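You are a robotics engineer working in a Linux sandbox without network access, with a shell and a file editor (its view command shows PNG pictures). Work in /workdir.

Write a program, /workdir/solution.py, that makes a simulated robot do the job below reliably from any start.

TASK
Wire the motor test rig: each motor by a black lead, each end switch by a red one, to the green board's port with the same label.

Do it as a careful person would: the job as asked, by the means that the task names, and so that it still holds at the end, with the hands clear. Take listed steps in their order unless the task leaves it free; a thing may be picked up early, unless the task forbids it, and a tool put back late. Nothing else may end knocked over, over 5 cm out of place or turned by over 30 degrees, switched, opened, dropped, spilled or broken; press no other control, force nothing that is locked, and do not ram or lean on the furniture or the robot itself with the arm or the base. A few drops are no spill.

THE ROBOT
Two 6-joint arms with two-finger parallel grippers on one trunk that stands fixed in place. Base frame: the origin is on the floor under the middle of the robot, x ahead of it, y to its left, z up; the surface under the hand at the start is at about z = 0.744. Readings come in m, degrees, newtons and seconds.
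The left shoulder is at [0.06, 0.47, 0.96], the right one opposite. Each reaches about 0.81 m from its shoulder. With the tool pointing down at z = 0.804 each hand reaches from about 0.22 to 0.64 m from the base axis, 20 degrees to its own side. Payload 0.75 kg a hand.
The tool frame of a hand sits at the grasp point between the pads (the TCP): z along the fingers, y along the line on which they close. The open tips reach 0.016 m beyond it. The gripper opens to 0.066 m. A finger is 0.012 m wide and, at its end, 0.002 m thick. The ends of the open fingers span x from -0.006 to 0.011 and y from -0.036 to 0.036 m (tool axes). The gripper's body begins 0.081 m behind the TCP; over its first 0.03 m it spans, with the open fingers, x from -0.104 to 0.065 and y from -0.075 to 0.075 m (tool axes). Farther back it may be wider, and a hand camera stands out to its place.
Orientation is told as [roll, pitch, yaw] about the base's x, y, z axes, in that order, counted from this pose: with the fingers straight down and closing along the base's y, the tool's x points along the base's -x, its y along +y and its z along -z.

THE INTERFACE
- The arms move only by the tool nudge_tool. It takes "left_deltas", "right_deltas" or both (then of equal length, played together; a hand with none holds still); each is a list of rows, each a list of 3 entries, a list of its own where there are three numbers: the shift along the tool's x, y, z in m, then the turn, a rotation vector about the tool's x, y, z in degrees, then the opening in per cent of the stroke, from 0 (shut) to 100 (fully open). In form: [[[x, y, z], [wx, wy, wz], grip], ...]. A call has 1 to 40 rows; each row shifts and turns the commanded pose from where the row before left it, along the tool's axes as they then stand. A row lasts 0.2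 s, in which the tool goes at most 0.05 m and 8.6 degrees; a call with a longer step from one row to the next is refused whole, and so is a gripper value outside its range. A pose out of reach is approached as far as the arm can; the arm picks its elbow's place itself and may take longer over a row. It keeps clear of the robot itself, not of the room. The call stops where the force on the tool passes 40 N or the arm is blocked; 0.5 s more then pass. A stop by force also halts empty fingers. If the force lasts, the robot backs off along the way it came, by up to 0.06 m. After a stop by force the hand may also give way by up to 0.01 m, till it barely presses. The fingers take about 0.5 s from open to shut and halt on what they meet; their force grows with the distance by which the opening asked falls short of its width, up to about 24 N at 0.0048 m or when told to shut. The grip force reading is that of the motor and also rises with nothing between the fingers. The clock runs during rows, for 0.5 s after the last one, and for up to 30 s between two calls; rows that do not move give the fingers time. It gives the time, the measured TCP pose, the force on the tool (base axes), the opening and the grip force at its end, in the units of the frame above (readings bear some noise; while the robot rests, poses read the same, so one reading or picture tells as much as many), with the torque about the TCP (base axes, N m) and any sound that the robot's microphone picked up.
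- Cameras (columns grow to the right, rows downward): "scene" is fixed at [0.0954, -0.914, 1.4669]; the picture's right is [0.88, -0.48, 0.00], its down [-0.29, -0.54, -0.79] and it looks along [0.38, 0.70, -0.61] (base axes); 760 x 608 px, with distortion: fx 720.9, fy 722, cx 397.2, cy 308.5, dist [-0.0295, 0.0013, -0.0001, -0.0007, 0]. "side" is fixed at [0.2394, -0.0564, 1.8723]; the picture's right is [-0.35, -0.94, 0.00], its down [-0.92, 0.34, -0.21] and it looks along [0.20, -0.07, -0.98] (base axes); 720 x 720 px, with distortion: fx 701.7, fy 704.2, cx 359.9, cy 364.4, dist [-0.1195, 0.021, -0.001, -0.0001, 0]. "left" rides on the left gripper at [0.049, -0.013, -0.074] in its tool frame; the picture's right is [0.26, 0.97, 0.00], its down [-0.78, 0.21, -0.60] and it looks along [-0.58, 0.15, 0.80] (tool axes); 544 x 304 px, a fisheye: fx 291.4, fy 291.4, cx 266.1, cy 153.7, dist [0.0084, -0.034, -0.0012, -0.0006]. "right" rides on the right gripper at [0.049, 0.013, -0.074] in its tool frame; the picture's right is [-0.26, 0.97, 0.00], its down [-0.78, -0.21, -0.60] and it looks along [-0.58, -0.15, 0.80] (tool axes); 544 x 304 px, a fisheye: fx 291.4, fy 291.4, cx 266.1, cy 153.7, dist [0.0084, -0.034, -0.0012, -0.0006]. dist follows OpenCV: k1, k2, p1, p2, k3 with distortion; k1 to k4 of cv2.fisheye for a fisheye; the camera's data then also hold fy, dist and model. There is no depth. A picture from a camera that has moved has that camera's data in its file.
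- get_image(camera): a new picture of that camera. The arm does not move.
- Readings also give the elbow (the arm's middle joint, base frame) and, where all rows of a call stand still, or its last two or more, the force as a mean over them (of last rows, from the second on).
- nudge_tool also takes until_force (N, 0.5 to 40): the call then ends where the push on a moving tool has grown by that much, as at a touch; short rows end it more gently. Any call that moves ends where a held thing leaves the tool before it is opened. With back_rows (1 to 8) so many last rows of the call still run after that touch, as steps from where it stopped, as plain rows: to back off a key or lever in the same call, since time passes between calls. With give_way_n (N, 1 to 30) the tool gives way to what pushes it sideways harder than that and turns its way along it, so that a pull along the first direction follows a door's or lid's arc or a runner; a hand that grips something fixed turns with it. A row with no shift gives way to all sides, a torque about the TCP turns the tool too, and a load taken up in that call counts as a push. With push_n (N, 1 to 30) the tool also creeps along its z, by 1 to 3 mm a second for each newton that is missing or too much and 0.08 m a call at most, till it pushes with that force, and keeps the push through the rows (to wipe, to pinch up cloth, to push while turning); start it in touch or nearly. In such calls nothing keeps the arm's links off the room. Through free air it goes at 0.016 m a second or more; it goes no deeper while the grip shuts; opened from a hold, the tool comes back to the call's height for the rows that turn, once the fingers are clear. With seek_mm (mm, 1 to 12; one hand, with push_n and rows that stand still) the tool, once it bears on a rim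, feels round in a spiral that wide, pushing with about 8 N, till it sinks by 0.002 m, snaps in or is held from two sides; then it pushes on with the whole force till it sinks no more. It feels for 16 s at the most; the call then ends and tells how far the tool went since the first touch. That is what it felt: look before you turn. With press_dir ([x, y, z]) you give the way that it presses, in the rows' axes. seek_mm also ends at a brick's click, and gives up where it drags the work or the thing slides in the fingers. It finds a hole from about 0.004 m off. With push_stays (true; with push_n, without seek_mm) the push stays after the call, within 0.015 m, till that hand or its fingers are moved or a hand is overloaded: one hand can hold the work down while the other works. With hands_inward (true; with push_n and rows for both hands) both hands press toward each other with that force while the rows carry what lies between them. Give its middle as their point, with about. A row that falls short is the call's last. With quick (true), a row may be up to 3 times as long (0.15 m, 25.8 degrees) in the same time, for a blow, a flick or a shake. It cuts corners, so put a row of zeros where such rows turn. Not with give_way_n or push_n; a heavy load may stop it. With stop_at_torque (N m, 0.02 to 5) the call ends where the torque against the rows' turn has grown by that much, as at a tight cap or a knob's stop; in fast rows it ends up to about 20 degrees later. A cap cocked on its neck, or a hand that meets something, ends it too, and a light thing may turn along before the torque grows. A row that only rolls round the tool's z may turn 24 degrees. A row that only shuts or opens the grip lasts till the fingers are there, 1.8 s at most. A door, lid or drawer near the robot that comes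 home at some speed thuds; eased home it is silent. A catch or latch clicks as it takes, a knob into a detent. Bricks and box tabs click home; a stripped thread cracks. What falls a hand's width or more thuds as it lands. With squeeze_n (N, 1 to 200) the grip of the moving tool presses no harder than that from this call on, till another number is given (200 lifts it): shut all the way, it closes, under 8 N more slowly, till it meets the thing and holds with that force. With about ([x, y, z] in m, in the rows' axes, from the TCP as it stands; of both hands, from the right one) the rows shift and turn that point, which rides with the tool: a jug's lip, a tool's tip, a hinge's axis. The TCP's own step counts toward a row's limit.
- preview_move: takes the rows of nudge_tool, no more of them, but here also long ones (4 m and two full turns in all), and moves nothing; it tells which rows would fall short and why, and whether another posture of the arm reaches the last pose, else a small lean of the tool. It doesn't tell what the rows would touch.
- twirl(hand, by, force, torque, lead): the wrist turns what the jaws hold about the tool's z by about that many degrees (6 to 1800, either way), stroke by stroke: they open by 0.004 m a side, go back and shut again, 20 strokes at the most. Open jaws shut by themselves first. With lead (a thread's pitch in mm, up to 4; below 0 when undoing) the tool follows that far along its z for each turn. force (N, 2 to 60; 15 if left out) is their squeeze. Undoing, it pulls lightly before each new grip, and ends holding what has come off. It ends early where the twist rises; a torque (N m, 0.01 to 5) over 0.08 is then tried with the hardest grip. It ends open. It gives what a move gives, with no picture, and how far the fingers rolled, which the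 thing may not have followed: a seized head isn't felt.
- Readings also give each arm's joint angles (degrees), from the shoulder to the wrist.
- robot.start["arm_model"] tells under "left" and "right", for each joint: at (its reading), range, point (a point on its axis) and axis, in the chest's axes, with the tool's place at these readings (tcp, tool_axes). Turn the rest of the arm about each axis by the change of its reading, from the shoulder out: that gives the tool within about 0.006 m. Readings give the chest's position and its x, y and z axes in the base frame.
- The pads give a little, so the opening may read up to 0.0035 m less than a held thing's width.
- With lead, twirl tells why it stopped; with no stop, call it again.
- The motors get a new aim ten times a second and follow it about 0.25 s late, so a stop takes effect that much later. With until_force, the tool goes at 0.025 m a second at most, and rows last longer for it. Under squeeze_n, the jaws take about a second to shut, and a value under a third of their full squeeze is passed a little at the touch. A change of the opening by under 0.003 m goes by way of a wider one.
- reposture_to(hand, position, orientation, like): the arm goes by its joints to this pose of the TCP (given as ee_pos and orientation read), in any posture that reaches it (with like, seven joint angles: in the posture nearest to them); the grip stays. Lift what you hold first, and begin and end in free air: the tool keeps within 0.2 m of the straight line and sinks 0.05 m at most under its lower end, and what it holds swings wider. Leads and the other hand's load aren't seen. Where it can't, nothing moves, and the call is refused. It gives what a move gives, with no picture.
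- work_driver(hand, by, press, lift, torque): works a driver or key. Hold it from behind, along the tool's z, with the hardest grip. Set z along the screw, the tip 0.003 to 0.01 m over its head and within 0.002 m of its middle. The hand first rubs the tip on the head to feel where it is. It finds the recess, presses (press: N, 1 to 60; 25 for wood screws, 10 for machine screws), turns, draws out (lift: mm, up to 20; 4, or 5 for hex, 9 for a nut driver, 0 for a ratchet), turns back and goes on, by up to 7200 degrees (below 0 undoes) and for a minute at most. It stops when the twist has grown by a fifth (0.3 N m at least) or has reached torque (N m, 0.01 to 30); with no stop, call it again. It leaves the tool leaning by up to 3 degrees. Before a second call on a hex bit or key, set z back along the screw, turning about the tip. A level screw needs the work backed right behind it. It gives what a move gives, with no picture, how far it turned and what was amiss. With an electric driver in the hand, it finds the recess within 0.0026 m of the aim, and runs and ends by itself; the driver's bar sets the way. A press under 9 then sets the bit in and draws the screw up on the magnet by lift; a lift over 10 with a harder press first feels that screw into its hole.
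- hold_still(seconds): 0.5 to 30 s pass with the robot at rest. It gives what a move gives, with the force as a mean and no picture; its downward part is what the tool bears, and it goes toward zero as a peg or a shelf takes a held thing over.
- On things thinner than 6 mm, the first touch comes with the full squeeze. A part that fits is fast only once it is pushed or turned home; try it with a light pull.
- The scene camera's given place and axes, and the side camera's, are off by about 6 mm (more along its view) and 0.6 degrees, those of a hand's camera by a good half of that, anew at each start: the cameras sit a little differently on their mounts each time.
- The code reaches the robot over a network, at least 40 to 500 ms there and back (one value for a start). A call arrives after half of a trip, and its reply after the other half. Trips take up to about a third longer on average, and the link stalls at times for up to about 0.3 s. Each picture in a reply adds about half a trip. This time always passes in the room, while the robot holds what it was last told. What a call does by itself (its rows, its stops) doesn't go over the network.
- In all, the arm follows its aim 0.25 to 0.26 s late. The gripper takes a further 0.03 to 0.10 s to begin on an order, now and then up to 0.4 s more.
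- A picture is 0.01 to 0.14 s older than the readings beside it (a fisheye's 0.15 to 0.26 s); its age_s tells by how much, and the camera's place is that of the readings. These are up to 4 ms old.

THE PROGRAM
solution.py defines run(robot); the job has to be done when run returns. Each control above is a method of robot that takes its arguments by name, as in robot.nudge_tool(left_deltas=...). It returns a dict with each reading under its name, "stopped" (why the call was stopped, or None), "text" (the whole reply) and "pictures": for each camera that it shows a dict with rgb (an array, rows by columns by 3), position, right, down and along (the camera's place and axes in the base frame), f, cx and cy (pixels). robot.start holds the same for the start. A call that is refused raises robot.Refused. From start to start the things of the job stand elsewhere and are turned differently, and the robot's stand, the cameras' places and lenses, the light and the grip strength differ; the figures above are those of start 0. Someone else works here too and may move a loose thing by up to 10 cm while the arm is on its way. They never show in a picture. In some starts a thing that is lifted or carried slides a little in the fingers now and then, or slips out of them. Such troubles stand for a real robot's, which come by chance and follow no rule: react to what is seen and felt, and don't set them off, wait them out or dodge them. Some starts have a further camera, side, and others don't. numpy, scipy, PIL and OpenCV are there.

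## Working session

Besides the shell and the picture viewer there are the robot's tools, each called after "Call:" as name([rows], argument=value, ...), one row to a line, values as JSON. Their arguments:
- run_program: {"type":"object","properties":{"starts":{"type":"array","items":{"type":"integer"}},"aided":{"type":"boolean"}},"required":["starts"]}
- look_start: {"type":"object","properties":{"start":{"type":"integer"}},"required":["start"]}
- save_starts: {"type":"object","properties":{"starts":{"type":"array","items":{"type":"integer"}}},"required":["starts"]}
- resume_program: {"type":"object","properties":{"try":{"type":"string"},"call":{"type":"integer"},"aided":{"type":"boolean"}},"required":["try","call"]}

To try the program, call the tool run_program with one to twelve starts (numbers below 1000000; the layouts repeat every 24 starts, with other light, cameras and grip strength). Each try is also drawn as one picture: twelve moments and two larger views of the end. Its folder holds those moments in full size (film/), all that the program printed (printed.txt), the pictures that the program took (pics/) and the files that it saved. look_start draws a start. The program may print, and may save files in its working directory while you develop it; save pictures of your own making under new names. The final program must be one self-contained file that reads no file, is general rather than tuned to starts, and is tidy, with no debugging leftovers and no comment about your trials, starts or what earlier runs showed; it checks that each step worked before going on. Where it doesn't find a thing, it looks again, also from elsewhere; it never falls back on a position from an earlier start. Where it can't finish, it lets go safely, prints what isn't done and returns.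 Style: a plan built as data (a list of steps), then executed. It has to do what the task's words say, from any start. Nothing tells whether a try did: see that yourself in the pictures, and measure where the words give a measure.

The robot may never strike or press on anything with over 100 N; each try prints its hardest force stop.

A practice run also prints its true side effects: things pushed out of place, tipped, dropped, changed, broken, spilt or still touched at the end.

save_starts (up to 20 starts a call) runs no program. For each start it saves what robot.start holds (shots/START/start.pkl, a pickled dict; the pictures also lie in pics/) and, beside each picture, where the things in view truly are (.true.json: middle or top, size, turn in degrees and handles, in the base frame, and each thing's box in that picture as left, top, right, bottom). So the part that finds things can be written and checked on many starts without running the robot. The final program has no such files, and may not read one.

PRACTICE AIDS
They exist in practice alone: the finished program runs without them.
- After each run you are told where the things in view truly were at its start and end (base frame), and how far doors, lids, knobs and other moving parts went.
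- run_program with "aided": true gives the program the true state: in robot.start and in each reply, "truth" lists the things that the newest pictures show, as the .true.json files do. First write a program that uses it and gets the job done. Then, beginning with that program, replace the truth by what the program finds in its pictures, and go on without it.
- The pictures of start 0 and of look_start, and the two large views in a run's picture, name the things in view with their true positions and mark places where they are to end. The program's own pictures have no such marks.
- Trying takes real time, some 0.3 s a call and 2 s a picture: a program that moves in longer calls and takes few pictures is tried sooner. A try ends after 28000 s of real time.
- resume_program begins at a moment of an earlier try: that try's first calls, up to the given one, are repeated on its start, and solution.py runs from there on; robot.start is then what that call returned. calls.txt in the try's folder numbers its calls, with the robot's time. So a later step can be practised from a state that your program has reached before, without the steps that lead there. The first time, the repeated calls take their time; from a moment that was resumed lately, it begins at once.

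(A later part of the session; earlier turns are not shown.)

```bash
cd /workdir; ls; ls parts; wc -l parts/*.py dev.py
```

```text
__pycache__
build.sh
core.py
dbg.py
dev.py
lib.py
old
parts
pics
runs
sets.py
shots
solution.py
st1.pkl
start0
sv.py
t1.py
t2.py
t3.py
t4.py
t5.py
t6.py
t7.py
v
p1_base.py
p2_models.py
p3_arm.py
p4_find.py
p5_leads.py
p6_room.py
p7_job.py
  191 parts/p1_base.py
  166 parts/p2_models.py
  229 parts/p3_arm.py
   56 parts/p4_find.py
  254 parts/p5_leads.py
  136 parts/p6_room.py
  424 parts/p7_job.py
  128 dev.py
 1584 total
```

```bash
cd /workdir; cat parts/p7_job.py
```

```text
# ---------------------------------------------------------------- the job
SWING = 13.0        # degrees between the fingers and a plug that is held for plugging in
EDGE_X = 0.0794     # the plank's far edge, against which plugs are set upright
NAMES = "X Y Z E".split() + ["X STOP", "Y STOP"]
NO_LOAD = np.zeros((0, 3))


class Trouble(Exception):
    """Something didn't work as it should; the job looks again and has another go."""


class Hold:
    """A plug in a hand: how it was taken, and its pose in the tool's frame."""
    def __init__(self, arm, plug, grasp):
        self.arm, self.plug, self.grasp, self.taken = arm, plug, grasp, arm.pose
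        self.pose = arm.pose.inv @ plug.pose

    @property
    def swing(self):
        return math.degrees(math.atan2(self.pose.R[0, 2], self.pose.R[2, 2]))

    @property
    def load(self):
        return self.pose(self.plug.shape.points)

    @property
    def tip(self):
        return self.pose([0, 0, NOSE])


class Job:
    def __init__(self, robot):
        self.robot, self.calibration = robot, Calibration(0, 0, 0)
        self.arms = {side: Arm(robot, side, self.calibration) for side in SIDES}
        self.parked = dict.fromkeys(SIDES, False)
        self.wall, self.room, self.hold = 0.3, None, None
        self.links, self.partner, self.filled = [], {}, set()
        self.bystanders, self.shunned, self.spare_goes, self.pops = [], [], 20, 0

    @property
    def rig(self):
        return self.calibration.rig()

    # ---- moving about
    def travel(self, arm, goal, gap=None):
        for other in self.arms.values():
            if other is not arm and not self.parked[other.side]:
                self.park(other)
        self.parked[arm.side] = False
        self.move(arm, goal, gap)

    def move(self, arm, goal, gap=None):
        arm.anchor()
        load = self.hold.load if self.hold and self.hold.arm is arm else NO_LOAD
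        if not arm.go(*self.room.way(arm, goal, load), gap=gap, rest=1):
            raise Trouble(arm.reply["stopped"])

    def park(self, arm):
        self.move(arm, Pose(tool(), SHOULDERS[arm.side] * [0, 1.1, 0] + [0.28, 0, 1.05]), gap=STROKE)
        self.parked[arm.side] = True

    def station(self, side, x, y, z):
        """A pose at or behind this place of the rig's frame from which the hand's camera looks ahead and down."""
        poses = (self.rig @ Pose(tool(0, min(130 * back - 10, 0)), [x - back, y, z]) for back in np.arange(0, 0.2, 0.01))
        return next((pose for pose in poses if within_reach(side, pose)), None)

    def pictures(self, ys, x=0.0, z=0.24):
        """Pictures from above these places along the rig, each by the nearer arm."""
        views = []
        for side in sorted(SIDES, key=lambda side: self.parked[side]):
            sign, arm = np.sign(SHOULDERS[side][1]), self.arms[side]
            for y in sorted(ys, key=lambda y: sign * y):
                pose = self.station(side, x, y, z)
                if pose and sign * self.rig([0, y, 0])[1] >= 0:
                    self.travel(arm, pose, gap=STROKE)
                    views.append(arm.look())
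        return views

    def look_closely(self, point):
        options = [(cost + 2 * self.parked[side], arm, pose) for side, arm in self.arms.items()
                   for cost, pose in self.room.viewpoints(arm, point, 0.12)]
        if options:
            _, arm, pose = min(options, key=lambda option: option[0])
            self.travel(arm, pose, gap=STROKE)
            return arm.look()

    # ---- getting to know the place
    def find_rig(self):
        pictures = self.robot.start["pictures"]
        for arm in self.arms.values():
            arm.find_mount(pictures[arm.side])
        x, y, yaw, score = locate_rig([View(picture) for picture in pictures.values()])
        self.calibration.x[:3] = x, y, yaw
        self.room = Room(self.rig, self.wall)
        for arm in self.arms.values():
            self.park(arm)

    def calibrate(self, side):
        arm, sign, seen = self.arms[side], np.sign(SHOULDERS[side][1]), 0
        for yaw, lean, x, z in ((0, 0, -0.04, 0.24), (70, -15, 0, 0.18), (-70, -15, 0, 0.18), (0, 0, -0.06, 0.2), (-40, 0, -0.04, 0.26), (40, 0, -0.04, 0.16)):
            poses = (self.rig @ Pose(tool(sign * yaw, lean), [x, sign * y, z]) for y in np.arange(0.1, 0.5, 0.01))
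            self.travel(arm, next(pose for pose in poses if sign * pose.p[1] > 0.05 and within_reach(side, pose)), gap=STROKE)
            seen += arm.look().rig is not None
            if seen == 3:
                return
        raise Trouble("the %s hand's camera doesn't make out the rig" % side)

    def read_labels(self):
        views = []
        for ys in ((-0.18, 0.18), (-0.27, -0.06, 0.06, 0.27)):
            views += self.pictures(ys, x=-0.06)
            self.links = match_labels(views, self.rig)
            if self.links:
                self.partner = {a: b for link in self.links for a, b in (link, link[::-1])}
                return
        raise Trouble("the labels aren't made out")

    def survey(self, tether):
        """Looks over the table, from more places where plugs are missing; gives the plug that hangs on the tether."""
        views = []
        for count, x, z in ((8, 0.0, 0.24), (7, 0.06, 0.2), (5, -0.08, 0.24)):
            views += self.pictures((np.arange(count) - (count - 1) / 2) * 0.135, x, z)
            self.wall = find_wall(views[:8], self.rig)
            survey = Survey(views, self.rig, self.wall, self.filled)
            plug = None if tether is None else survey.pair(WIDE[tether], tether, self.bystanders)
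            for wide in {False, True} - {None if tether is None else WIDE[tether]}:
                survey.pair(wide)
            self.room = Room(self.rig, self.wall, self.filled, survey.plugs, survey.lead_points(0.083, 0.105))
            whole = len(survey.plugs) + len(self.filled) >= len(PORTS)
            if (whole or count < 8) and (plug or tether is None):
                break
        return survey, plug

    def sort_out(self, survey):
        """Finds which lead lies on which."""
        survey.bury_under_plugs()
        for point, a, b in survey.crossings():
            view = self.look_closely(point) or survey.best_views(point)[0]
            lower = np.nan_to_num(break_in(view, a.lead, point) - break_in(view, b.lead, point))
            survey.bury(a if lower > 0 else b, min(abs(lower) / 0.25, 1))

    # ---- choosing
    def seat(self, side, port, shape, held):
        """How a plug that is held like this is best put into the port; None where the arm can't do it."""
        towards = np.sign(PORTS[self.partner[port], 1] - PORTS[port, 1])
        for yaw in (90 * towards, -90 * towards) if shape.on_edge else (0,):
            seat = self.rig @ Pose(about(2, yaw) @ DOWN, PORTS[port])
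            if all(within_reach(side, seat.shifted(h * UP) @ held.inv) for h in (0.003, 0.03)) and self.room.fits(seat @ held.inv):
                return seat
        return None

    def pluggers(self, port, shape):
        """The arms that reach the port with such a plug."""
        helds = [Pose(about(1, swing), PINCH + about(1, swing) @ [0, 0, 0.013]) for swing in (SWING - 8, SWING + 3)]
        return [side for side in SIDES if all(self.seat(side, port, shape, held) for held in helds)]

    def way_to_take(self, plug, port):
        """The cost, side and grasp for getting this plug on its way to the port."""
        cost, side, grasp = self.room.best_grasp(self.pluggers(port, plug.shape), plug, STRAIGHT_GRASPS)
        straight = (cost + 3 * self.failures(plug), side, grasp)
        if straight[0] < 5:
            return straight
        cost, side, grasp = self.room.best_grasp(SIDES, plug, MOVING_GRASPS)
        return min(straight, (cost + 6, side, grasp), key=lambda option: option[0])

    def failures(self, plug):
        return sum(np.linalg.norm(plug.middle - spot) < 0.015 for spot in self.shunned)

    def detour(self, leads, links):
        """How far, along the rig, these leads lie from these pairs of ports when they are shared out best."""
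        ys = [self.rig.inv(lead.lead)[:, 1].mean() for lead in leads]
        ys += [np.nan] * (len(links) - len(ys))
        return min(np.nansum([abs(y - 1.6 * PORTS[list(link), 1].mean()) for y, link in zip(order, links)]) for order in itertools.permutations(ys, len(links)))

    def choose(self, survey):
        """The loose plug to begin the next lead with, and the port for it: of a lead that lies on top."""
        options, unwired = [], [link for link in self.links if not self.filled.intersection(link)]
        for plug, link in itertools.product(survey.plugs, unwired):
            if plug.wide != WIDE[link[0]]:
                continue
            leads, links = [lead for lead in survey.leads() if lead.wide == plug.wide], [other for other in unwired if WIDE[other[0]] == plug.wide]
            detour = self.detour([plug], [link]) - self.detour(leads, links)
            detour += self.detour([lead for lead in leads if lead not in (plug, plug.mate)], [other for other in links if other != link])
            for port in link:
                at, end = self.rig(PORTS[port] * [1, 1, 0]), plug.lead[-1]
                dragged = np.linalg.norm((end - at)[:2]) - Survey.LENGTH[plug.wide] + 0.045
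                cost = 20 * plug.buried + 10 * (plug.mate is None) + 4 * plug.wide + detour / 0.04 + 3 * self.failures(plug) + (port != link[0])
                cost += max(dragged, -dragged - 0.06, 0) / 0.04 + np.linalg.norm(plug.middle - at) / 0.1
                options.append((cost, plug, port, unit((at - end) * [1, 1, 0]) * max(dragged, 0)))
        best = (np.inf, None, None)
        for cost, plug, port, drag in sorted(options, key=lambda option: option[0]):
            if cost > best[0]:
                break
            cost += self.way_to_take(plug, port)[0]
            if plug.mate and cost < best[0]:
                lay, plug.mate.pose = plug.mate.pose, plug.mate.pose.shifted(drag)
                cost += 0.7 * min(self.way_to_take(plug.mate, self.partner[port])[0], 20)
                plug.mate.pose = lay
            best = min(best, (cost, plug, port), key=lambda option: option[0])
        if best[1] is None:
            raise Trouble("no lead can be taken")
        return best[1:]

    # ---- handling a plug
    def look_at_lying(self, arm, plug, within):
        fit = plug_at_rest(arm.look(), plug.shape, plug.pose, within)
        if fit.score > 0.5:
            plug.pose, plug.shape = fit.pose, fit.model
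        return fit.score > 0.5

    def pick(self, plug, port):
        """Takes the plug after two closer looks."""
        for _ in range(3):
            _, side, first = self.way_to_take(plug, port)
            if first is None:
                raise Trouble("the plug can't be reached")
            arm = self.arms[side]
            self.travel(arm, first.pose(plug).shifted(0.06 * UP), gap=0.045)
            if not self.look_at_lying(arm, plug, 0.009) and not self.failures(plug):
                raise Trouble("the plug isn't where it was seen")
            alike = [other for other in (STRAIGHT_GRASPS if first.straight else MOVING_GRASPS) if np.linalg.norm(rotvec(other.R.T @ first.R)) < 0.35]
            grasp = self.room.best_grasp([side], plug, alike)[2]
            if grasp:
                break
        else:
            raise Trouble("there is no room to take the plug")
        goal = self.room.grasp_pose(side, plug, grasp)
        arm.settle(goal.shifted(0.02 * UP), tries=1)
        self.look_at_lying(arm, plug, 0.003)
        arm.grip = 100 * grasp.gap(plug) / STROKE
        if not arm.settle(self.room.grasp_pose(side, plug, grasp) or goal):
            raise Trouble(arm.reply["stopped"])
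        arm.go(gap=0, rest=4)
        self.hold = Hold(arm, plug, grasp)
        if not arm.shift(0.02 * UP, 0.025 * UP, step=0.015, rest=1) or arm.opening < 0.007:
            raise Trouble("the fingers hold no plug")

    def look_at_held(self, slide, swing):
        """Finds how the held plug sits in the fingers."""
        hold, arm, plug = self.hold, self.hold.arm, self.hold.plug
        plug.shape = min((SHAPES[plug.wide, on_edge] for on_edge in (False, True)), key=lambda shape: abs(arm.opening + 0.001 - shape.width))
        if abs(arm.opening + 0.001 - plug.shape.width) > 0.0014:
            raise Trouble("the fingers don't hold the plug by its sides")
        view, guess = arm.look(), Pose(about(1, hold.swing), hold.pose.p * [1, 0, 1])
        fit = plug_in_hand(view, plug.shape, guess, slide, swing)
        if fit.score < 0.5:
            fit = max(fit, plug_in_hand(view, plug.shape, guess, 0.008, 24), key=lambda fit: fit.score)
        if fit.score < 0.35:
            raise Trouble("the held plug isn't made out")
        hold.pose = view.tool.inv @ fit.pose
        x, _, z = hold.pose.inv(PINCH)
        if not (-0.022 < z < -0.007 and abs(x) < plug.shape.thick / 2 + 0.002):
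            raise Trouble("the plug sits badly in the fingers")

    def pivot_pose(self, port):
        """Where the held plug's nose is best set down beside the plank's far edge: the hand's lean and the y."""
        arm, plug, tether, options = self.hold.arm, self.hold.plug, self.partner[port], []
        plugs, leads = self.rig.inv(self.room.loose_points(plug)[0]), self.rig.inv(self.room.by_edge)
        leads = leads[np.linalg.norm(self.room.by_edge[:, None] - finely(plug.lead[:20], 0.004), axis=2).min(1) > 0.006]
        here = self.rig.inv(arm.pose.p)[1]
        for lean, y in itertools.product((20, 16, 12), np.arange(-0.31, 0.311, 0.01)):
            R = self.rig.R @ tool(0, lean)
            first, last = Pose(R, self.rig([EDGE_X + 0.007, y, 0.006]) - R @ self.hold.tip), Pose(R, self.rig([EDGE_X - 0.003, y, 0.019]) - R @ PINCH)
            if within_reach(arm.side, first) and within_reach(arm.side, last) and self.room.fits(last):
                cost = (20 - lean) / 8 + abs(y - here) / 0.15 + abs(y - PORTS[port, 1]) / 0.1
                cost += 20 * np.any((np.abs(plugs[:, 1] - y) < 0.025) & (np.abs(plugs[:, 0] - 0.088) < 0.022))
                cost += min(np.sum((np.abs(leads[:, 1] - y) < 0.02) * np.where(leads[:, 0] < 0.096, 1, 0.3)) / 4, 4)
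                cost += sum(abs(y - PORTS[other, 1]) < 0.035 for other in self.filled)
                if tether in self.filled:
                    cost += max(np.linalg.norm(PORTS[tether, :2] - [0.11, y]) - Survey.LENGTH[plug.wide] + 0.09, 0) / 0.005
                options.append((cost, lean, y))
        if not options:
            raise Trouble("there is no place to set the plug upright")
        return min(options)[1:]

    def set_upright(self, port):
        """Swings the plug between the eased fingers, its nose against the plank's edge."""
        hold, arm = self.hold, self.hold.arm
        lean, y = self.pivot_pose(port)
        R, ahead, edge_x = self.rig.R @ tool(0, lean), self.rig.R[:, 0], EDGE_X + hold.plug.shape.nose_size[0] / 2
        spot = np.array([edge_x + 0.004, y, 0.0035 + hold.plug.shape.nose_size[0] / 2])
        pinch = lambda: self.rig.inv(arm.pose(PINCH))[0]
        self.travel(arm, Pose(R, self.rig(spot) + 0.025 * UP - R @ hold.tip))
        self.look_at_held(0.002, 4)
        arm.settle(Pose(R, self.rig(spot) - R @ hold.tip), tries=2)
        arm.go(rest=8, push_n=2, press_dir=(-UP @ arm.aim.R).tolist())
        arm.shift(-ahead * np.clip(self.rig.inv(arm.pose(hold.tip))[0] - edge_x + 0.004, 0.004, 0.014), step=0.003, rest=1)
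        arm.go(squeeze_n=5, rest=2)
        end, radius = edge_x - 0.002 + (SWING - lean) * 0.000385, 0.0235
        xs = np.linspace(pinch(), min(end + 0.004, pinch()), 6)
        rise = np.sqrt(radius ** 2 - np.minimum(xs - edge_x, 0.021) ** 2) + np.minimum((xs[0] - xs) / 2, 0.003)
        arm.shift(*(ahead * np.diff(xs)[:, None] + UP * np.diff(rise)[:, None]), step=0.002, rest=1)
        for _ in range(3):
            if pinch() > end + 0.0008:
                arm.shift(ahead * (end - pinch()), step=0.002, rest=1)
        swing = SWING + 2 + (pinch() - end) / 0.000385
        arm.go(squeeze_n=200, rest=3)
        arm.shift(0.008 * ahead + 0.004 * UP, 0.04 * UP + 0.01 * ahead, step=0.02, rest=1)
        hold.pose = hold.pose.turned(about(1, swing - hold.swing), PINCH - [0, 0, 0.005]).shifted([0, 0, -0.001])
        self.look_at_held(0.0048, 12)

    def plug_in(self, port, seat):
        """Brings the held plug in low, so that it sweeps leads off the port, and pushes it till it snaps."""
        hold, arm, ahead = self.hold, self.hold.arm, self.rig.R[:, 0]
        upright = self.rig.inv @ seat
        over = lambda height, x=0.0: (self.rig @ upright).shifted((NOSE + height) * UP + x * ahead) @ hold.pose.inv
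        self.travel(arm, over(0.025, -0.02))
        for height, sweep in ((0.005, (-0.02, 0)), (0.003, (-0.02, -0.005, 0.012)), (0.003, (0.015, 0, -0.012)), (0.006, (0,))):
            self.look_at_held(0.0024, 4)
            for x in sweep:
                arm.settle(over(height, x), tries=1)
            arm.look()
            arm.settle(over(0.003), within=0.001, tries=3, point=hold.tip)
            snaps = arm.heard.count("snap")
            arm.go(rest=5, push_n=14, seek_mm=4, press_dir=(-UP @ arm.aim.R).tolist())
            if arm.heard.count("snap") > snaps:
                break
            arm.shift(0.03 * UP, step=0.01, rest=1)
            arm.anchor()
        else:
            raise Trouble("the plug doesn't snap into the port")
        self.filled.add(port)
        self.room = Room(self.rig, self.wall, self.filled)
        self.let_go(hold.plug.shape.width + 0.01, -arm.pose.R[:, 2])

    def let_go(self, gap, away):
        arm, self.hold = self.hold.arm, None
        arm.go(gap=gap, rest=3, squeeze_n=200)
        arm.shift(0.02 * away, 0.03 * away, step=0.015, rest=1)

    def set_down(self, port):
        """Lays the held plug on a free spot from which it can be taken straight to the port."""
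        hold, arm, plug, tether = self.hold, self.hold.arm, self.hold.plug, self.partner[port]
        heading = math.atan2(plug.pose.R[1, 2], plug.pose.R[0, 2]) + math.radians(hold.grasp.twist)
        loose, was, sides = self.room.loose_points(plug), self.rig.inv(plug.middle), self.pluggers(port, plug.shape)
        spots = [(np.hypot(x - was[0], y - was[1]) / 0.08 + abs(spin) / 25 + max((was[:2] - (x, y)) @ plug.pose.R[:2, 2], 0) / 0.04, x, y, spin)
                 for x in np.arange(0.125, self.wall - 0.095, 0.02) for y in was[1] + np.arange(-0.3, 0.31, 0.025) for spin in range(-80, 81, 20)]
        best = (np.inf, None)
        for cost, x, y, spin in sorted(spots):
            if cost > best[0]:
                break
            spot, R = self.rig([x, y, plug.shape.thick / 2]), about(2, spin) @ hold.taken.R
            for points, price, near in zip(loose, (8, 3), (0.04, 0.028)):
                cost += price * (np.linalg.norm(points - spot, axis=1).min(initial=1) < near)
            cost += 3 * any(np.linalg.norm(spot - other) < 0.03 for other in self.shunned)
            if tether in self.filled:
                cost += max(np.linalg.norm(PORTS[tether, :2] - [x, y]) - Survey.LENGTH[plug.wide] + 0.04, 0) / 0.004
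            goal = Pose(R, spot - R @ PINCH)
            goal = goal.shifted((TABLE_Z + 0.0015 - goal(np.vstack([hold.load, finger_points(0.03)]))[:, 2].min()) * UP)
            if cost > best[0] or abs(y) > 0.5 or not within_reach(arm.side, goal) or not self.room.fits(goal):
                continue
            for off in (-0.3, 0, 0.3):
                R = lying(heading + math.radians(spin) + off)
                ghost = Plug(Pose(R, spot + 0.01 * R[:, 2]), plug.shape)
                cost += 0 if any(self.room.grasp_pose(side, ghost, STRAIGHT_GRASPS[0]) for side in sides) else 3 + 8 * abs(y - PORTS[port, 1])
            best = min(best, (cost, goal), key=lambda option: option[0])
        goal = best[1] or hold.taken.shifted(0.01 * UP)
        try:
            self.travel(arm, goal.shifted(0.02 * UP))
            arm.settle(goal, tries=2)
        finally:
            self.let_go(0.036, UP)

    def carry_home(self, port):
        """Sets the held plug upright and plugs it in."""
        hold = self.hold
        self.look_at_held(0.0036, 8)
        for _ in range(3):
            self.set_upright(port)
            seat = hold.swing < 28 and self.seat(hold.arm.side, port, hold.plug.shape, hold.pose)
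            if seat:
                return self.plug_in(port, seat)
        raise Trouble("the plug doesn't swing upright")

    def advance(self):
        """One go at the wiring: a plug is plugged in, or laid where it can be taken better."""
        tether = next((port for port in sorted(self.filled) if self.partner[port] not in self.filled), None)
        survey, plug = self.survey(tether)
        if tether is None:
            self.sort_out(survey)
            plug, port = self.choose(survey)
        elif plug is None:
            raise Trouble("the lead's other plug isn't found")
        else:
            port = self.partner[tether]
        self.bystanders = [other.middle for other in survey.plugs if other not in (plug, plug.mate)]
        try:
            self.pick(plug, port)
            if self.hold.grasp.straight:
                self.carry_home(port)
        except Trouble:
            self.shunned.append(plug.middle)
            raise
        finally:
            if self.hold and self.hold.arm.opening > 0.002:
                self.set_down(port)
            elif self.hold:
                self.let_go(0.036, UP)

    def wire_lead(self, number):
        """Goes on till so many leads are plugged in at both ends."""
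        while len(self.filled) < 2 * number or self.half_wired():
            before = len(self.filled)
            try:
                self.advance()
            except Trouble as trouble:
                print("Another go is needed:", trouble)
            self.spare_goes -= len(self.filled) <= before
            if self.spare_goes < 0:
                raise Trouble("too many goes have failed")

    def half_wired(self):
        return any(self.partner[port] not in self.filled for port in self.filled)

    def check_ports(self):
        self.pictures((-0.25, -0.12, -0.03, 0.03, 0.12, 0.25), x=-0.045, z=0.15)

    def clear_hands(self):
        for arm in self.arms.values():
            self.park(arm)


PLAN = ([("find_rig",), ("calibrate", "left"), ("calibrate", "right"), ("read_labels",)]
        + [("wire_lead", number) for number in range(1, 7)] + [("check_ports",), ("clear_hands",)])
```

```bash
cd /workdir; cat parts/p1_base.py parts/p2_models.py
```

```text
import functools
import itertools
import math

import cv2
import numpy as np
from scipy.spatial.transform import Rotation

UP = np.array([0.0, 0.0, 1.0])
TABLE_Z = 0.74

def unit(v):
    v = np.asarray(v, float)
    return v / (np.sqrt((v * v).sum(-1, keepdims=True)) + 1e-12)

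def cross(a, b):
    a, b = np.asarray(a, float), np.asarray(b, float)
    return a[..., [1, 2, 0]] * b[..., [2, 0, 1]] - a[..., [2, 0, 1]] * b[..., [1, 2, 0]]

def turn(vector):
    return Rotation.from_rotvec(vector).as_matrix()

def about(axis, degrees):
    c, s = math.cos(math.radians(degrees)), math.sin(math.radians(degrees))
    R, i, j = np.eye(3), (axis + 1) % 3, (axis + 2) % 3
    R[i, i], R[i, j], R[j, i], R[j, j] = c, -s, s, c
    return R

def rotvec(R):
    return Rotation.from_matrix(R).as_rotvec()

def angle(a, b):
    return float(np.degrees(np.arccos(np.clip(unit(a) @ unit(b), -1, 1))))

class Pose:
    """A rigid frame: rotation R and origin p."""
    def __init__(self, R=np.eye(3), p=(0, 0, 0)):
        self.R, self.p = np.array(R, float), np.array(p, float)
    def __matmul__(self, other):
        return Pose(self.R @ other.R, self(other.p))
    def __call__(self, points):
        return np.asarray(points) @ self.R.T + self.p
    @property
    def inv(self):
        return Pose(self.R.T, -self.p @ self.R)
    def shifted(self, shift):
        return Pose(self.R, self.p + shift)
    def turned(self, R, centre):
        return Pose(R @ self.R, R @ (self.p - centre) + centre)

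DOWN = np.diag([-1.0, 1.0, -1.0])
def tool(yaw=0.0, lean=0.0):
    """Tool axes; lean > 0 lowers the hand camera's side."""
    return about(2, yaw) @ about(1, -lean) @ DOWN

# ---------------------------------------------------------------- pictures
class View:
    def __init__(self, picture):
        self.rgb = picture["rgb"]
        self.img = cv2.GaussianBlur(self.rgb.astype(np.float32), (0, 0), 0.7)
        u, _, v = np.linalg.svd(np.column_stack([picture["right"], picture["down"], picture["along"]]))
        self.pose = Pose(u @ v, picture["position"])
        self.f = np.array([picture["f"], picture.get("fy", picture["f"])])
        self.c = np.array([picture["cx"], picture["cy"]])
        self.k = np.r_[picture.get("dist", []), np.zeros(5)]
        self.fisheye = picture.get("model") == "fisheye"
        self.size = np.array(self.rgb.shape[1::-1])
        self.rim = np.pad(np.zeros(self.size[::-1] - 6, np.float32), 3, constant_values=1)
        if self.fisheye:
            rows, columns = np.indices(self.rim.shape)
            self.rim[np.hypot(columns - self.c[0], rows - self.c[1]) > 1.02 * self.f[0]] = 1
        self.blocked = self.rim

    def project(self, points):
        q, k = (np.asarray(points) - self.pose.p) @ self.pose.R, self.k
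        r = np.hypot(q[..., 0], q[..., 1]) + 1e-12
        t = np.arctan2(r, q[..., 2])
        if self.fisheye:
            s = np.minimum(t, 1.15) ** 2
            xy = q[..., :2] * (t * (1 + s * (k[0] + s * (k[1] + s * (k[2] + s * k[3])))) / r)[..., None]
        else:
            xy = q[..., :2] * (np.tan(np.minimum(t, 1.0)) / r)[..., None]
            a, b = xy[..., 0], xy[..., 1]
            s = a * a + b * b
            xy = xy * (1 + s * (k[0] + s * (k[1] + s * k[4])))[..., None] + np.stack(
                [2 * k[2] * a * b + k[3] * (s + 2 * a * a), k[2] * (s + 2 * b * b) + 2 * k[3] * a * b], -1)
        return xy * self.f + self.c

    def rays(self, uv):
        xy, k = (np.asarray(uv, float) - self.c) / self.f, self.k
        seen = np.linalg.norm(xy, axis=-1) + 1e-12
        t = seen
        for _ in range(10):
            s = t * t
            t = seen / (1 + s * (k[0] + s * (k[1] + (s * (k[2] + s * k[3]) if self.fisheye else 0))))
        t = t if self.fisheye else np.arctan(t)
        return np.concatenate([xy * (np.sin(t) / seen)[..., None], np.cos(t)[..., None]], -1) @ self.pose.R.T

    def on_plane(self, uv, z):
        d = self.rays(uv)
        return self.pose.p + d * ((z - self.pose.p[2]) / np.minimum(d[..., 2], -1e-3))[..., None]

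    def sample(self, uv, image=None):
        image = self.img if image is None else image
        m = np.asarray(uv, np.float32)
        out = cv2.remap(image, m.reshape(m.shape[0], -1, 2), None, cv2.INTER_LINEAR, borderMode=cv2.BORDER_REPLICATE)
        return out.reshape(m.shape[:-1] + image.shape[2:])

    def shows(self, uv):
        return self.sample(uv, self.blocked) < 0.01


def across(view, points, tangents, outward):
    """The pixels of edge points and their outward normals in the picture."""
    u = view.project(points)
    t = view.project(points + 1e-4 * tangents) - u
    n = unit(np.stack([-t[:, 1], t[:, 0]], 1))
    return u, n * np.where(np.sum(n * (view.project(points + 1e-4 * outward) - u), 1) < 0, -1, 1)[:, None]


def find_edges(view, points, tangents, outward, colours, reach):
    """Seeks each model edge across its direction; gives pixel, normal, offset, shown and found."""
    u, n = across(view, points, tangents, outward)
    s = np.arange(-reach - 1.5, reach + 1.51, 0.5)
    profile = view.sample(u[:, None] + s[None, :, None] * n[:, None])
    step, s = profile[:, :-2] - profile[:, 2:], s[1:-1]
    g = np.where(colours.any(1)[:, None], np.einsum("nsc,nc->ns", step, colours), np.linalg.norm(step, axis=2))
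    peak = (g[:, 1:-1] >= g[:, :-2]) & (g[:, 1:-1] > g[:, 2:]) & (g[:, 1:-1] > 4)
    score = np.where(peak, np.maximum(g[:, 1:-1], 0) ** 0.4 * np.exp(-0.5 * (s[1:-1] / reach) ** 2), 0)
    i, j = np.arange(len(u)), score.argmax(1) + 1
    a, b, c = g[i, j - 1], g[i, j], g[i, j + 1]
    offset = s[j] + 0.25 * (a - c) / np.minimum(a - 2 * b + c, -1e-6)
    shown = view.shows(u)
    found = shown & peak.any(1)
    return u, n, np.where(found, offset, 0), shown, found


def spread(metres, degrees, axes=np.eye(3)):
    """The covariance of a pose: shifts along and turns about the given axes."""
    both = np.kron(np.eye(2), axes)
    return both @ np.diag(np.r_[np.ones(3) * metres, np.ones(3) * np.radians(degrees)] ** 2) @ both.T


class Fit:
    """A model's pose fitted to the edges in some pictures, with a prior about the first guess."""
    def __init__(self, views, model, pose, covariance, reaches, centre=None, moved=np.zeros(6)):
        centre, prior = pose.p if centre is None else centre, np.linalg.inv(covariance)
        pose, centre = pose.turned(turn(moved[3:]), centre).shifted(moved[:3]), centre + moved[:3]
        for reach in reaches:
            u, J, offset, shown, found = map(np.concatenate, zip(*[self.measure(view, model, pose, centre, reach) for view in views]))
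            step = np.zeros(6)
            for scale in reach * np.array([1, 0.7, 0.5, 0.4, 0.4]):
                w = found / (1 + ((offset - J @ step) / scale) ** 2) ** 2 / max(reach / 2, 1) ** 2
                H = J.T @ (J * w[:, None]) + prior
                step = np.linalg.solve(H, J.T @ (w * offset) - prior @ moved)
            pose = pose.turned(turn(step[3:]), centre).shifted(step[:3])
            centre, moved = centre + step[:3], moved + step
        self.model, self.pose, self.moved, self.u, self.shown = model, pose, moved, u, shown
        self.good = found & (np.abs(offset - J @ step) < 0.8)
        self.count = int(self.good.sum())
        self.share = self.count / max(shown.sum(), 1)
        self.covariance = np.linalg.inv(H)
        self.strain = float(moved @ prior @ moved)
        self.score = float(np.mean([edge_scores(view, model, pose, np.zeros((1, 3))) for view in views]))

    @staticmethod
    def measure(view, model, pose, centre, reach):
        E = model(pose.inv(view.pose.p))
        P = pose(E[:, :3])
        u, n, offset, shown, found = find_edges(view, P, E[:, 3:6] @ pose.R.T, E[:, 6:9] @ pose.R.T, E[:, 9:12], reach)
        G = np.stack([np.sum((view.project(P + 1e-5 * e) - u) * n, 1) / 1e-5 for e in np.eye(3)], 1)
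        return u, np.hstack([G, cross(P - centre, G)]), offset, shown, found


def edge_scores(view, model, pose, shifts):
    """How well the model's edges show in the picture, for each shift of its pose (0 to 1)."""
    E = model(pose.inv(view.pose.p))
    P = pose(E[:, :3])
    _, n = across(view, P, E[:, 3:6] @ pose.R.T, E[:, 6:9] @ pose.R.T)
    u = view.project(P + shifts[:, None])
    step = view.sample(u - 1.2 * n) - view.sample(u + 1.2 * n)
    g = np.where(E[:, 9:12].any(1), np.einsum("snc,nc->sn", step, E[:, 9:12]), np.linalg.norm(step, axis=2))
    return np.where(view.shows(u), np.maximum(g, 0) / (np.abs(g) + 18), 0.3).mean(1)


def edge(a, b, outward, colour, count, inset=0.05):
    a, b = np.asarray(a, float), np.asarray(b, float)
    E, s = np.empty((count, 12)), inset + (1 - 2 * inset) * (np.arange(count) + 0.5) / count
    E[:, :3], E[:, 3:6], E[:, 6:9], E[:, 9:] = a + s[:, None] * (b - a), unit(b - a), outward, colour
    return E

# ---------------------------------------------------------------- the rig
COLOURS = dict(wood=(190, 150, 90), board=(35, 90, 45), white=(215, 210, 195), red=(180, 50, 40), green=(60, 145, 65),
               blue=(55, 90, 155), yellow=(200, 150, 40), table=(115, 125, 130), dark=(40, 40, 40), grey=(120, 120, 115))
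PLANK_Z, BOARD_Z = 0.009, 0.0168
BOARD_PORTS = [(-0.030, y, 0.0276) for y in (0.06, 0.02, -0.02, -0.06)] + [(0.0411, y, 0.0276) for y in (0.05, -0.05)]
PART_PORTS = [(-0.0191, y, 0.0618) for y in (0.285, 0.215, -0.215, -0.285)] + [(-0.025, y, 0.0258) for y in (0.142, -0.142)]
PORTS = np.array(BOARD_PORTS + PART_PORTS)
WIDE = np.array([1, 1, 1, 1, 0, 0] * 2, bool)
LABELS = np.array([(-0.053, y, BOARD_Z, 0.018, 0.030) for _, y, _ in BOARD_PORTS[:4]]
                  + [(0.0192, y, BOARD_Z, 0.018, 0.056) for _, y, _ in BOARD_PORTS[4:]]
                  + [(-0.057, y, PLANK_Z, 0.018, 0.04 if abs(y) > 0.2 else 0.06) for _, y, _ in PART_PORTS])
LABEL_COLOURS = "red green blue yellow red green red blue green yellow green red".split()
# Boxes standing on the table: middle x, middle y, top z, size x, size y.
SOLIDS = np.array([(0, 0, PLANK_Z, 0.159, 0.659), (0, 0, BOARD_Z, 0.135, 0.19)]
                  + [(*p, 0.019, 0.022 if wide else 0.019) for p, wide in zip(PORTS, WIDE)]
                  + [(-0.007, y, 0.025, 0.015, 0.015) for _, y, _ in BOARD_PORTS[:4]]
                  + [box for _, y, _ in PART_PORTS[:4] for box in ((-0.009, y, 0.051, 0.044, 0.043), (0.014, y, 0.056, 0.004, 0.05), (0.027, y, 0.038, 0.024, 0.015))]
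                  + [(0.009, y, 0.019, 0.02, 0.022) for _, y, _ in PART_PORTS[4:]])

def outline(x, y, z, a, b, inside, outside, counts):
    colour = unit(np.subtract(COLOURS[inside], COLOURS[outside]))
    corners = [np.array([x + i * a / 2, y + j * b / 2, z]) for i, j in ((1, 1), (-1, 1), (-1, -1), (1, -1))]
    return np.vstack([edge(corners[i], corners[(i + 1) % 4], out, colour, counts[i % 2])
                      for i, out in enumerate(((0, 1, 0), (-1, 0, 0), (0, -1, 0), (1, 0, 0)))])

def rig_edges():
    parts = [outline(0, 0, PLANK_Z, 0.1588, 0.6586, "wood", "table", (16, 70)), outline(0, 0, BOARD_Z, 0.135, 0.1898, "board", "wood", (16, 24))]
    for i, (port, wide) in enumerate(zip(PORTS, WIDE)):
        parts.append(outline(*port, 0.019, 0.022 if wide else 0.019, "white", "grey", (5, 6)))
        parts.append(outline(*port, 0.0065, 0.0137 if wide else 0.0096, "dark", "white", (2, 4)))
        parts.append(outline(*LABELS[i], LABEL_COLOURS[i], "board" if i < 6 else "wood", (4, 8)))
    parts += [outline(-0.013, y, 0.011, 0.055, 0.038, "red", "wood", (10, 5)) for _, y, _ in PART_PORTS[4:]]
    return np.vstack(parts)

RIG_EDGES = rig_edges()

def unhidden(points, eye, solids=SOLIDS):
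    half = np.column_stack([solids[:, 3:] / 2 - 5e-4, solids[:, 2] - 5e-4])
    middle = np.column_stack([solids[:, :2], np.zeros(len(solids))])
    d = (eye - points)[:, None] + 1e-12
    a, b = (middle - half - points[:, None]) / d, (middle + half - points[:, None]) / d
    return ~(np.maximum(a, b).min(-1) > np.maximum(np.minimum(a, b).max(-1), 0)).any(1)

def rig_heights():
    heights = np.zeros((200, 700))
    for x, y, z, a, b in SOLIDS[np.argsort(SOLIDS[:, 2])] * 1000:
        heights[round(x - a / 2) + 100:round(x + a / 2) + 100, round(y - b / 2) + 350:round(y + b / 2) + 350] = z / 1000
    return heights

HEIGHTS = rig_heights()

def floor_height(points):
    """The height of the rig, or 0 for the table, under points in the rig's frame."""
    return HEIGHTS[np.clip(points[..., 0] * 1000 + 100, 0, 199).astype(int), np.clip(points[..., 1] * 1000 + 350, 0, 699).astype(int)]

def rig_model(eye):
    return RIG_EDGES[unhidden(RIG_EDGES[:, :3], eye)]

# ---------------------------------------------------------------- plugs
THICK, BODY, NOSE = 0.011, 0.0197, 0.0073
LEAD_RADIUS, ROUND = 0.0018, 0.001
WARM, DARKER = unit([1.0, 0.6, 0.25]), -unit([0.2, 1.0, 1.0])

class PlugShape:
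    """A plug as it lies, flat or on its edge: origin at the shoulder, x up, y across, z along the nose.

    Wide plugs belong to the black leads. Called with an eye's place, it gives the edges seen from there."""
    def __init__(self, wide, on_edge):
        self.wide, self.on_edge = wide, on_edge
        sizes = np.array([(THICK, 0.017), (0.005, 0.012)] if wide else [(THICK, 0.013), (0.005, 0.0082)])
        (self.thick, self.width), self.nose_size = sizes[:, ::-1] if on_edge else sizes
        signs = np.array([(a, b, c) for a in (-1, 1) for b in (-1, 1) for c in (-1, 1)])
        self.half, self.middle = np.array([self.thick, self.width, BODY]) / 2, np.array([0, 0, -BODY / 2])
        self.body = signs * (self.half - ROUND) + self.middle
        self.nose = np.vstack([np.column_stack([signs[::2, :2] * (self.nose_size / 2 - inset), np.full(4, z)])
                               for inset, z in ((0, 0), (0, NOSE - 0.0015), (0.001, NOSE))])
        self.points = np.vstack([self.body, self.nose])
        self.top = np.array([(self.thick / 2, y, z) for y in np.linspace(-0.4, 0.4, 4) * self.width for z in np.linspace(-0.018, -0.002, 5)])

    def __call__(self, eye):
        distance = np.linalg.norm(eye)
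        step = 0.08 if distance > 0.2 else 0.025
        return self.edges(*unit(np.round(eye / distance / step)) * math.exp(round(math.log(distance) / (4 * step)) * 4 * step))

    @functools.cache
    def edges(self, *eye):
        eye = np.array(eye)
        ahead = unit(-eye)
        side = unit(cross(ahead, [0.3, 0.5, 0.8]))
        basis = np.column_stack([side, cross(ahead, side)]) * np.linalg.norm(eye)
        flat = lambda P: (P - eye) @ basis / ((P - eye) @ ahead)[..., None]
        body, nose = [V[cv2.convexHull((1000 * flat(V)).astype(np.float32), returnPoints=False)[:, 0]] for V in (self.body, self.nose)]

        def beyond(part, E):
            rim = flat(part)
            normal = unit((np.roll(rim, -1, 0) - rim)[:, ::-1] * [1, -1])
            normal *= np.sign(np.sum(normal * (rim - rim.mean(0)), 1))[:, None]
            return E[np.sum((flat(E[:, :3])[:, None] - rim) * normal, 2).max(1) > 0.0004 + ROUND]

        out = []
        for own, other in ((body, nose), (nose, body)):
            lengths = np.linalg.norm(flat(own) - flat(np.roll(own, -1, 0)), axis=1)
            for a, b, length in zip(own, np.roll(own, -1, 0), lengths):
                if length > 0.0013:
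                    outward = unit(cross(b - a, a - eye))
                    outward *= np.sign(outward @ (a - own.mean(0)))
                    colour, rim = WARM * (max(a[2], b[2]) > -BODY / 2), outward * ROUND * (own is body)
                    E = edge(a + rim, b + rim, outward, colour, int(length / 0.0012), 0.0)
                    out.append(beyond(other, E) if own is nose or eye[2] > 0 else E)
        facing = np.sign(eye - self.middle) * (np.abs(eye - self.middle) - self.half > 0.14 * np.linalg.norm(eye))
        for i, j, k in ((0, 1, 2), (0, 2, 1), (1, 2, 0)):
            if facing[i] and facing[j]:
                along = np.eye(3)[k] * self.half[k]
                corner = self.middle + (self.half - 0.3 * ROUND) * facing * (1 - np.eye(3)[k])
                out.append(edge(corner - along, corner + along, np.eye(3)[i], np.zeros(3), int(self.half[k] / 0.0007), 0.08))
        root, near = np.array([0, 0, -BODY]), unit(eye * [1, 1, 0])
        for s in (1, -1):
            side = s * cross(near, UP)
            E = edge(root + side * LEAD_RADIUS, root + side * LEAD_RADIUS - 0.005 * UP, side, DARKER, 5)
            out.append(E if eye[2] < -BODY else beyond(body, E))
        if eye[2] < -BODY:
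            out.append(edge(*(root + LEAD_RADIUS * (0.95 * near + s * 0.5 * side) for s in (1, -1)), near, DARKER, 8))
        return np.vstack(out)

SHAPES = {(wide, on_edge): PlugShape(wide, on_edge) for wide in (True, False) for on_edge in (False, True)}


def lying(heading):
    """Axes of a plug that lies flat with its nose along the heading (radians)."""
    nose = np.array([np.cos(heading), np.sin(heading), 0])
    return np.column_stack([UP, cross(nose, UP), nose])


def seek_plug(view, shape, guesses, shifts, covariance, reaches):
    """The best fit of a plug, begun from the most promising of these poses, each at its best shift."""
    found = []
    for pose in guesses:
        scores = edge_scores(view, shape, pose, shifts)
        found.append((scores.max(), pose.shifted(shifts[scores.argmax()])))
    fits = [Fit([view], shape, pose, covariance, reaches, pose([0, 0, -0.01])) for _, pose in sorted(found, key=lambda f: -f[0])[:3]]
    return max(fits, key=lambda fit: fit.score)


def plug_in_hand(view, shape, guess, slide, swing):
    """Seeks the held plug round a guess in the tool's frame, slid and swung by up to so much."""
    view.blocked = view.rim
    steps = np.arange(-slide, slide + 1e-4, 0.0006)
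    shifts = np.array([(x, 0, z) for x in steps for z in steps]) @ view.tool.R.T
    guesses = [view.tool @ guess.turned(about(1, a), PINCH) for a in np.arange(-swing, swing + 1, 4)]
    return seek_plug(view, shape, guesses, shifts, spread([0.001, 0.0004, 0.001], [1.5, 4, 1.5], view.tool.R), (3, 2, 2))


def plug_at_rest(view, shape, guess, within):
    """Seeks a lying plug round a guess: as it was thought to lie, else rolled over or tilted."""
    shifts, middle = plane_grid(-within, within, -within, within, 0, 0.0009).reshape(-1, 3), guess([0, 0, -0.01])
    other, fits = SHAPES[shape.wide, not shape.on_edge], []
    for model, doubt in ((shape, 0), (other, 0.03)):
        guesses = [guess.turned(about(2, a), middle).shifted((model.thick - shape.thick) / 2 * UP) for a in np.arange(-1, 1.1, 0.5) * within * 1300]
        fits.append((seek_plug(view, model, guesses, shifts, spread([0.0015, 0.002, 0.002], [6, 5, 5], guess.R), (6, 4, 3, 2, 2)), doubt))
        if fits[0][0].score > 0.8:
            break
    if max(fit.score for fit, _ in fits) < 0.65:
        guesses = [guess.turned(guess.R @ about(1, a) @ about(2, b) @ guess.R.T, middle).shifted(0.00015 * max(abs(a), abs(b)) * UP)
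                   for a in (-35, -18, 0, 18, 35) for b in (-25, 0, 25)]
        fits += [(seek_plug(view, model, guesses, shifts, spread(0.003, 10), (8, 6, 4, 3, 2, 2)), 0.04) for model in (shape, other)]
    return max(fits, key=lambda entry: entry[0].score - entry[1])[0]
```

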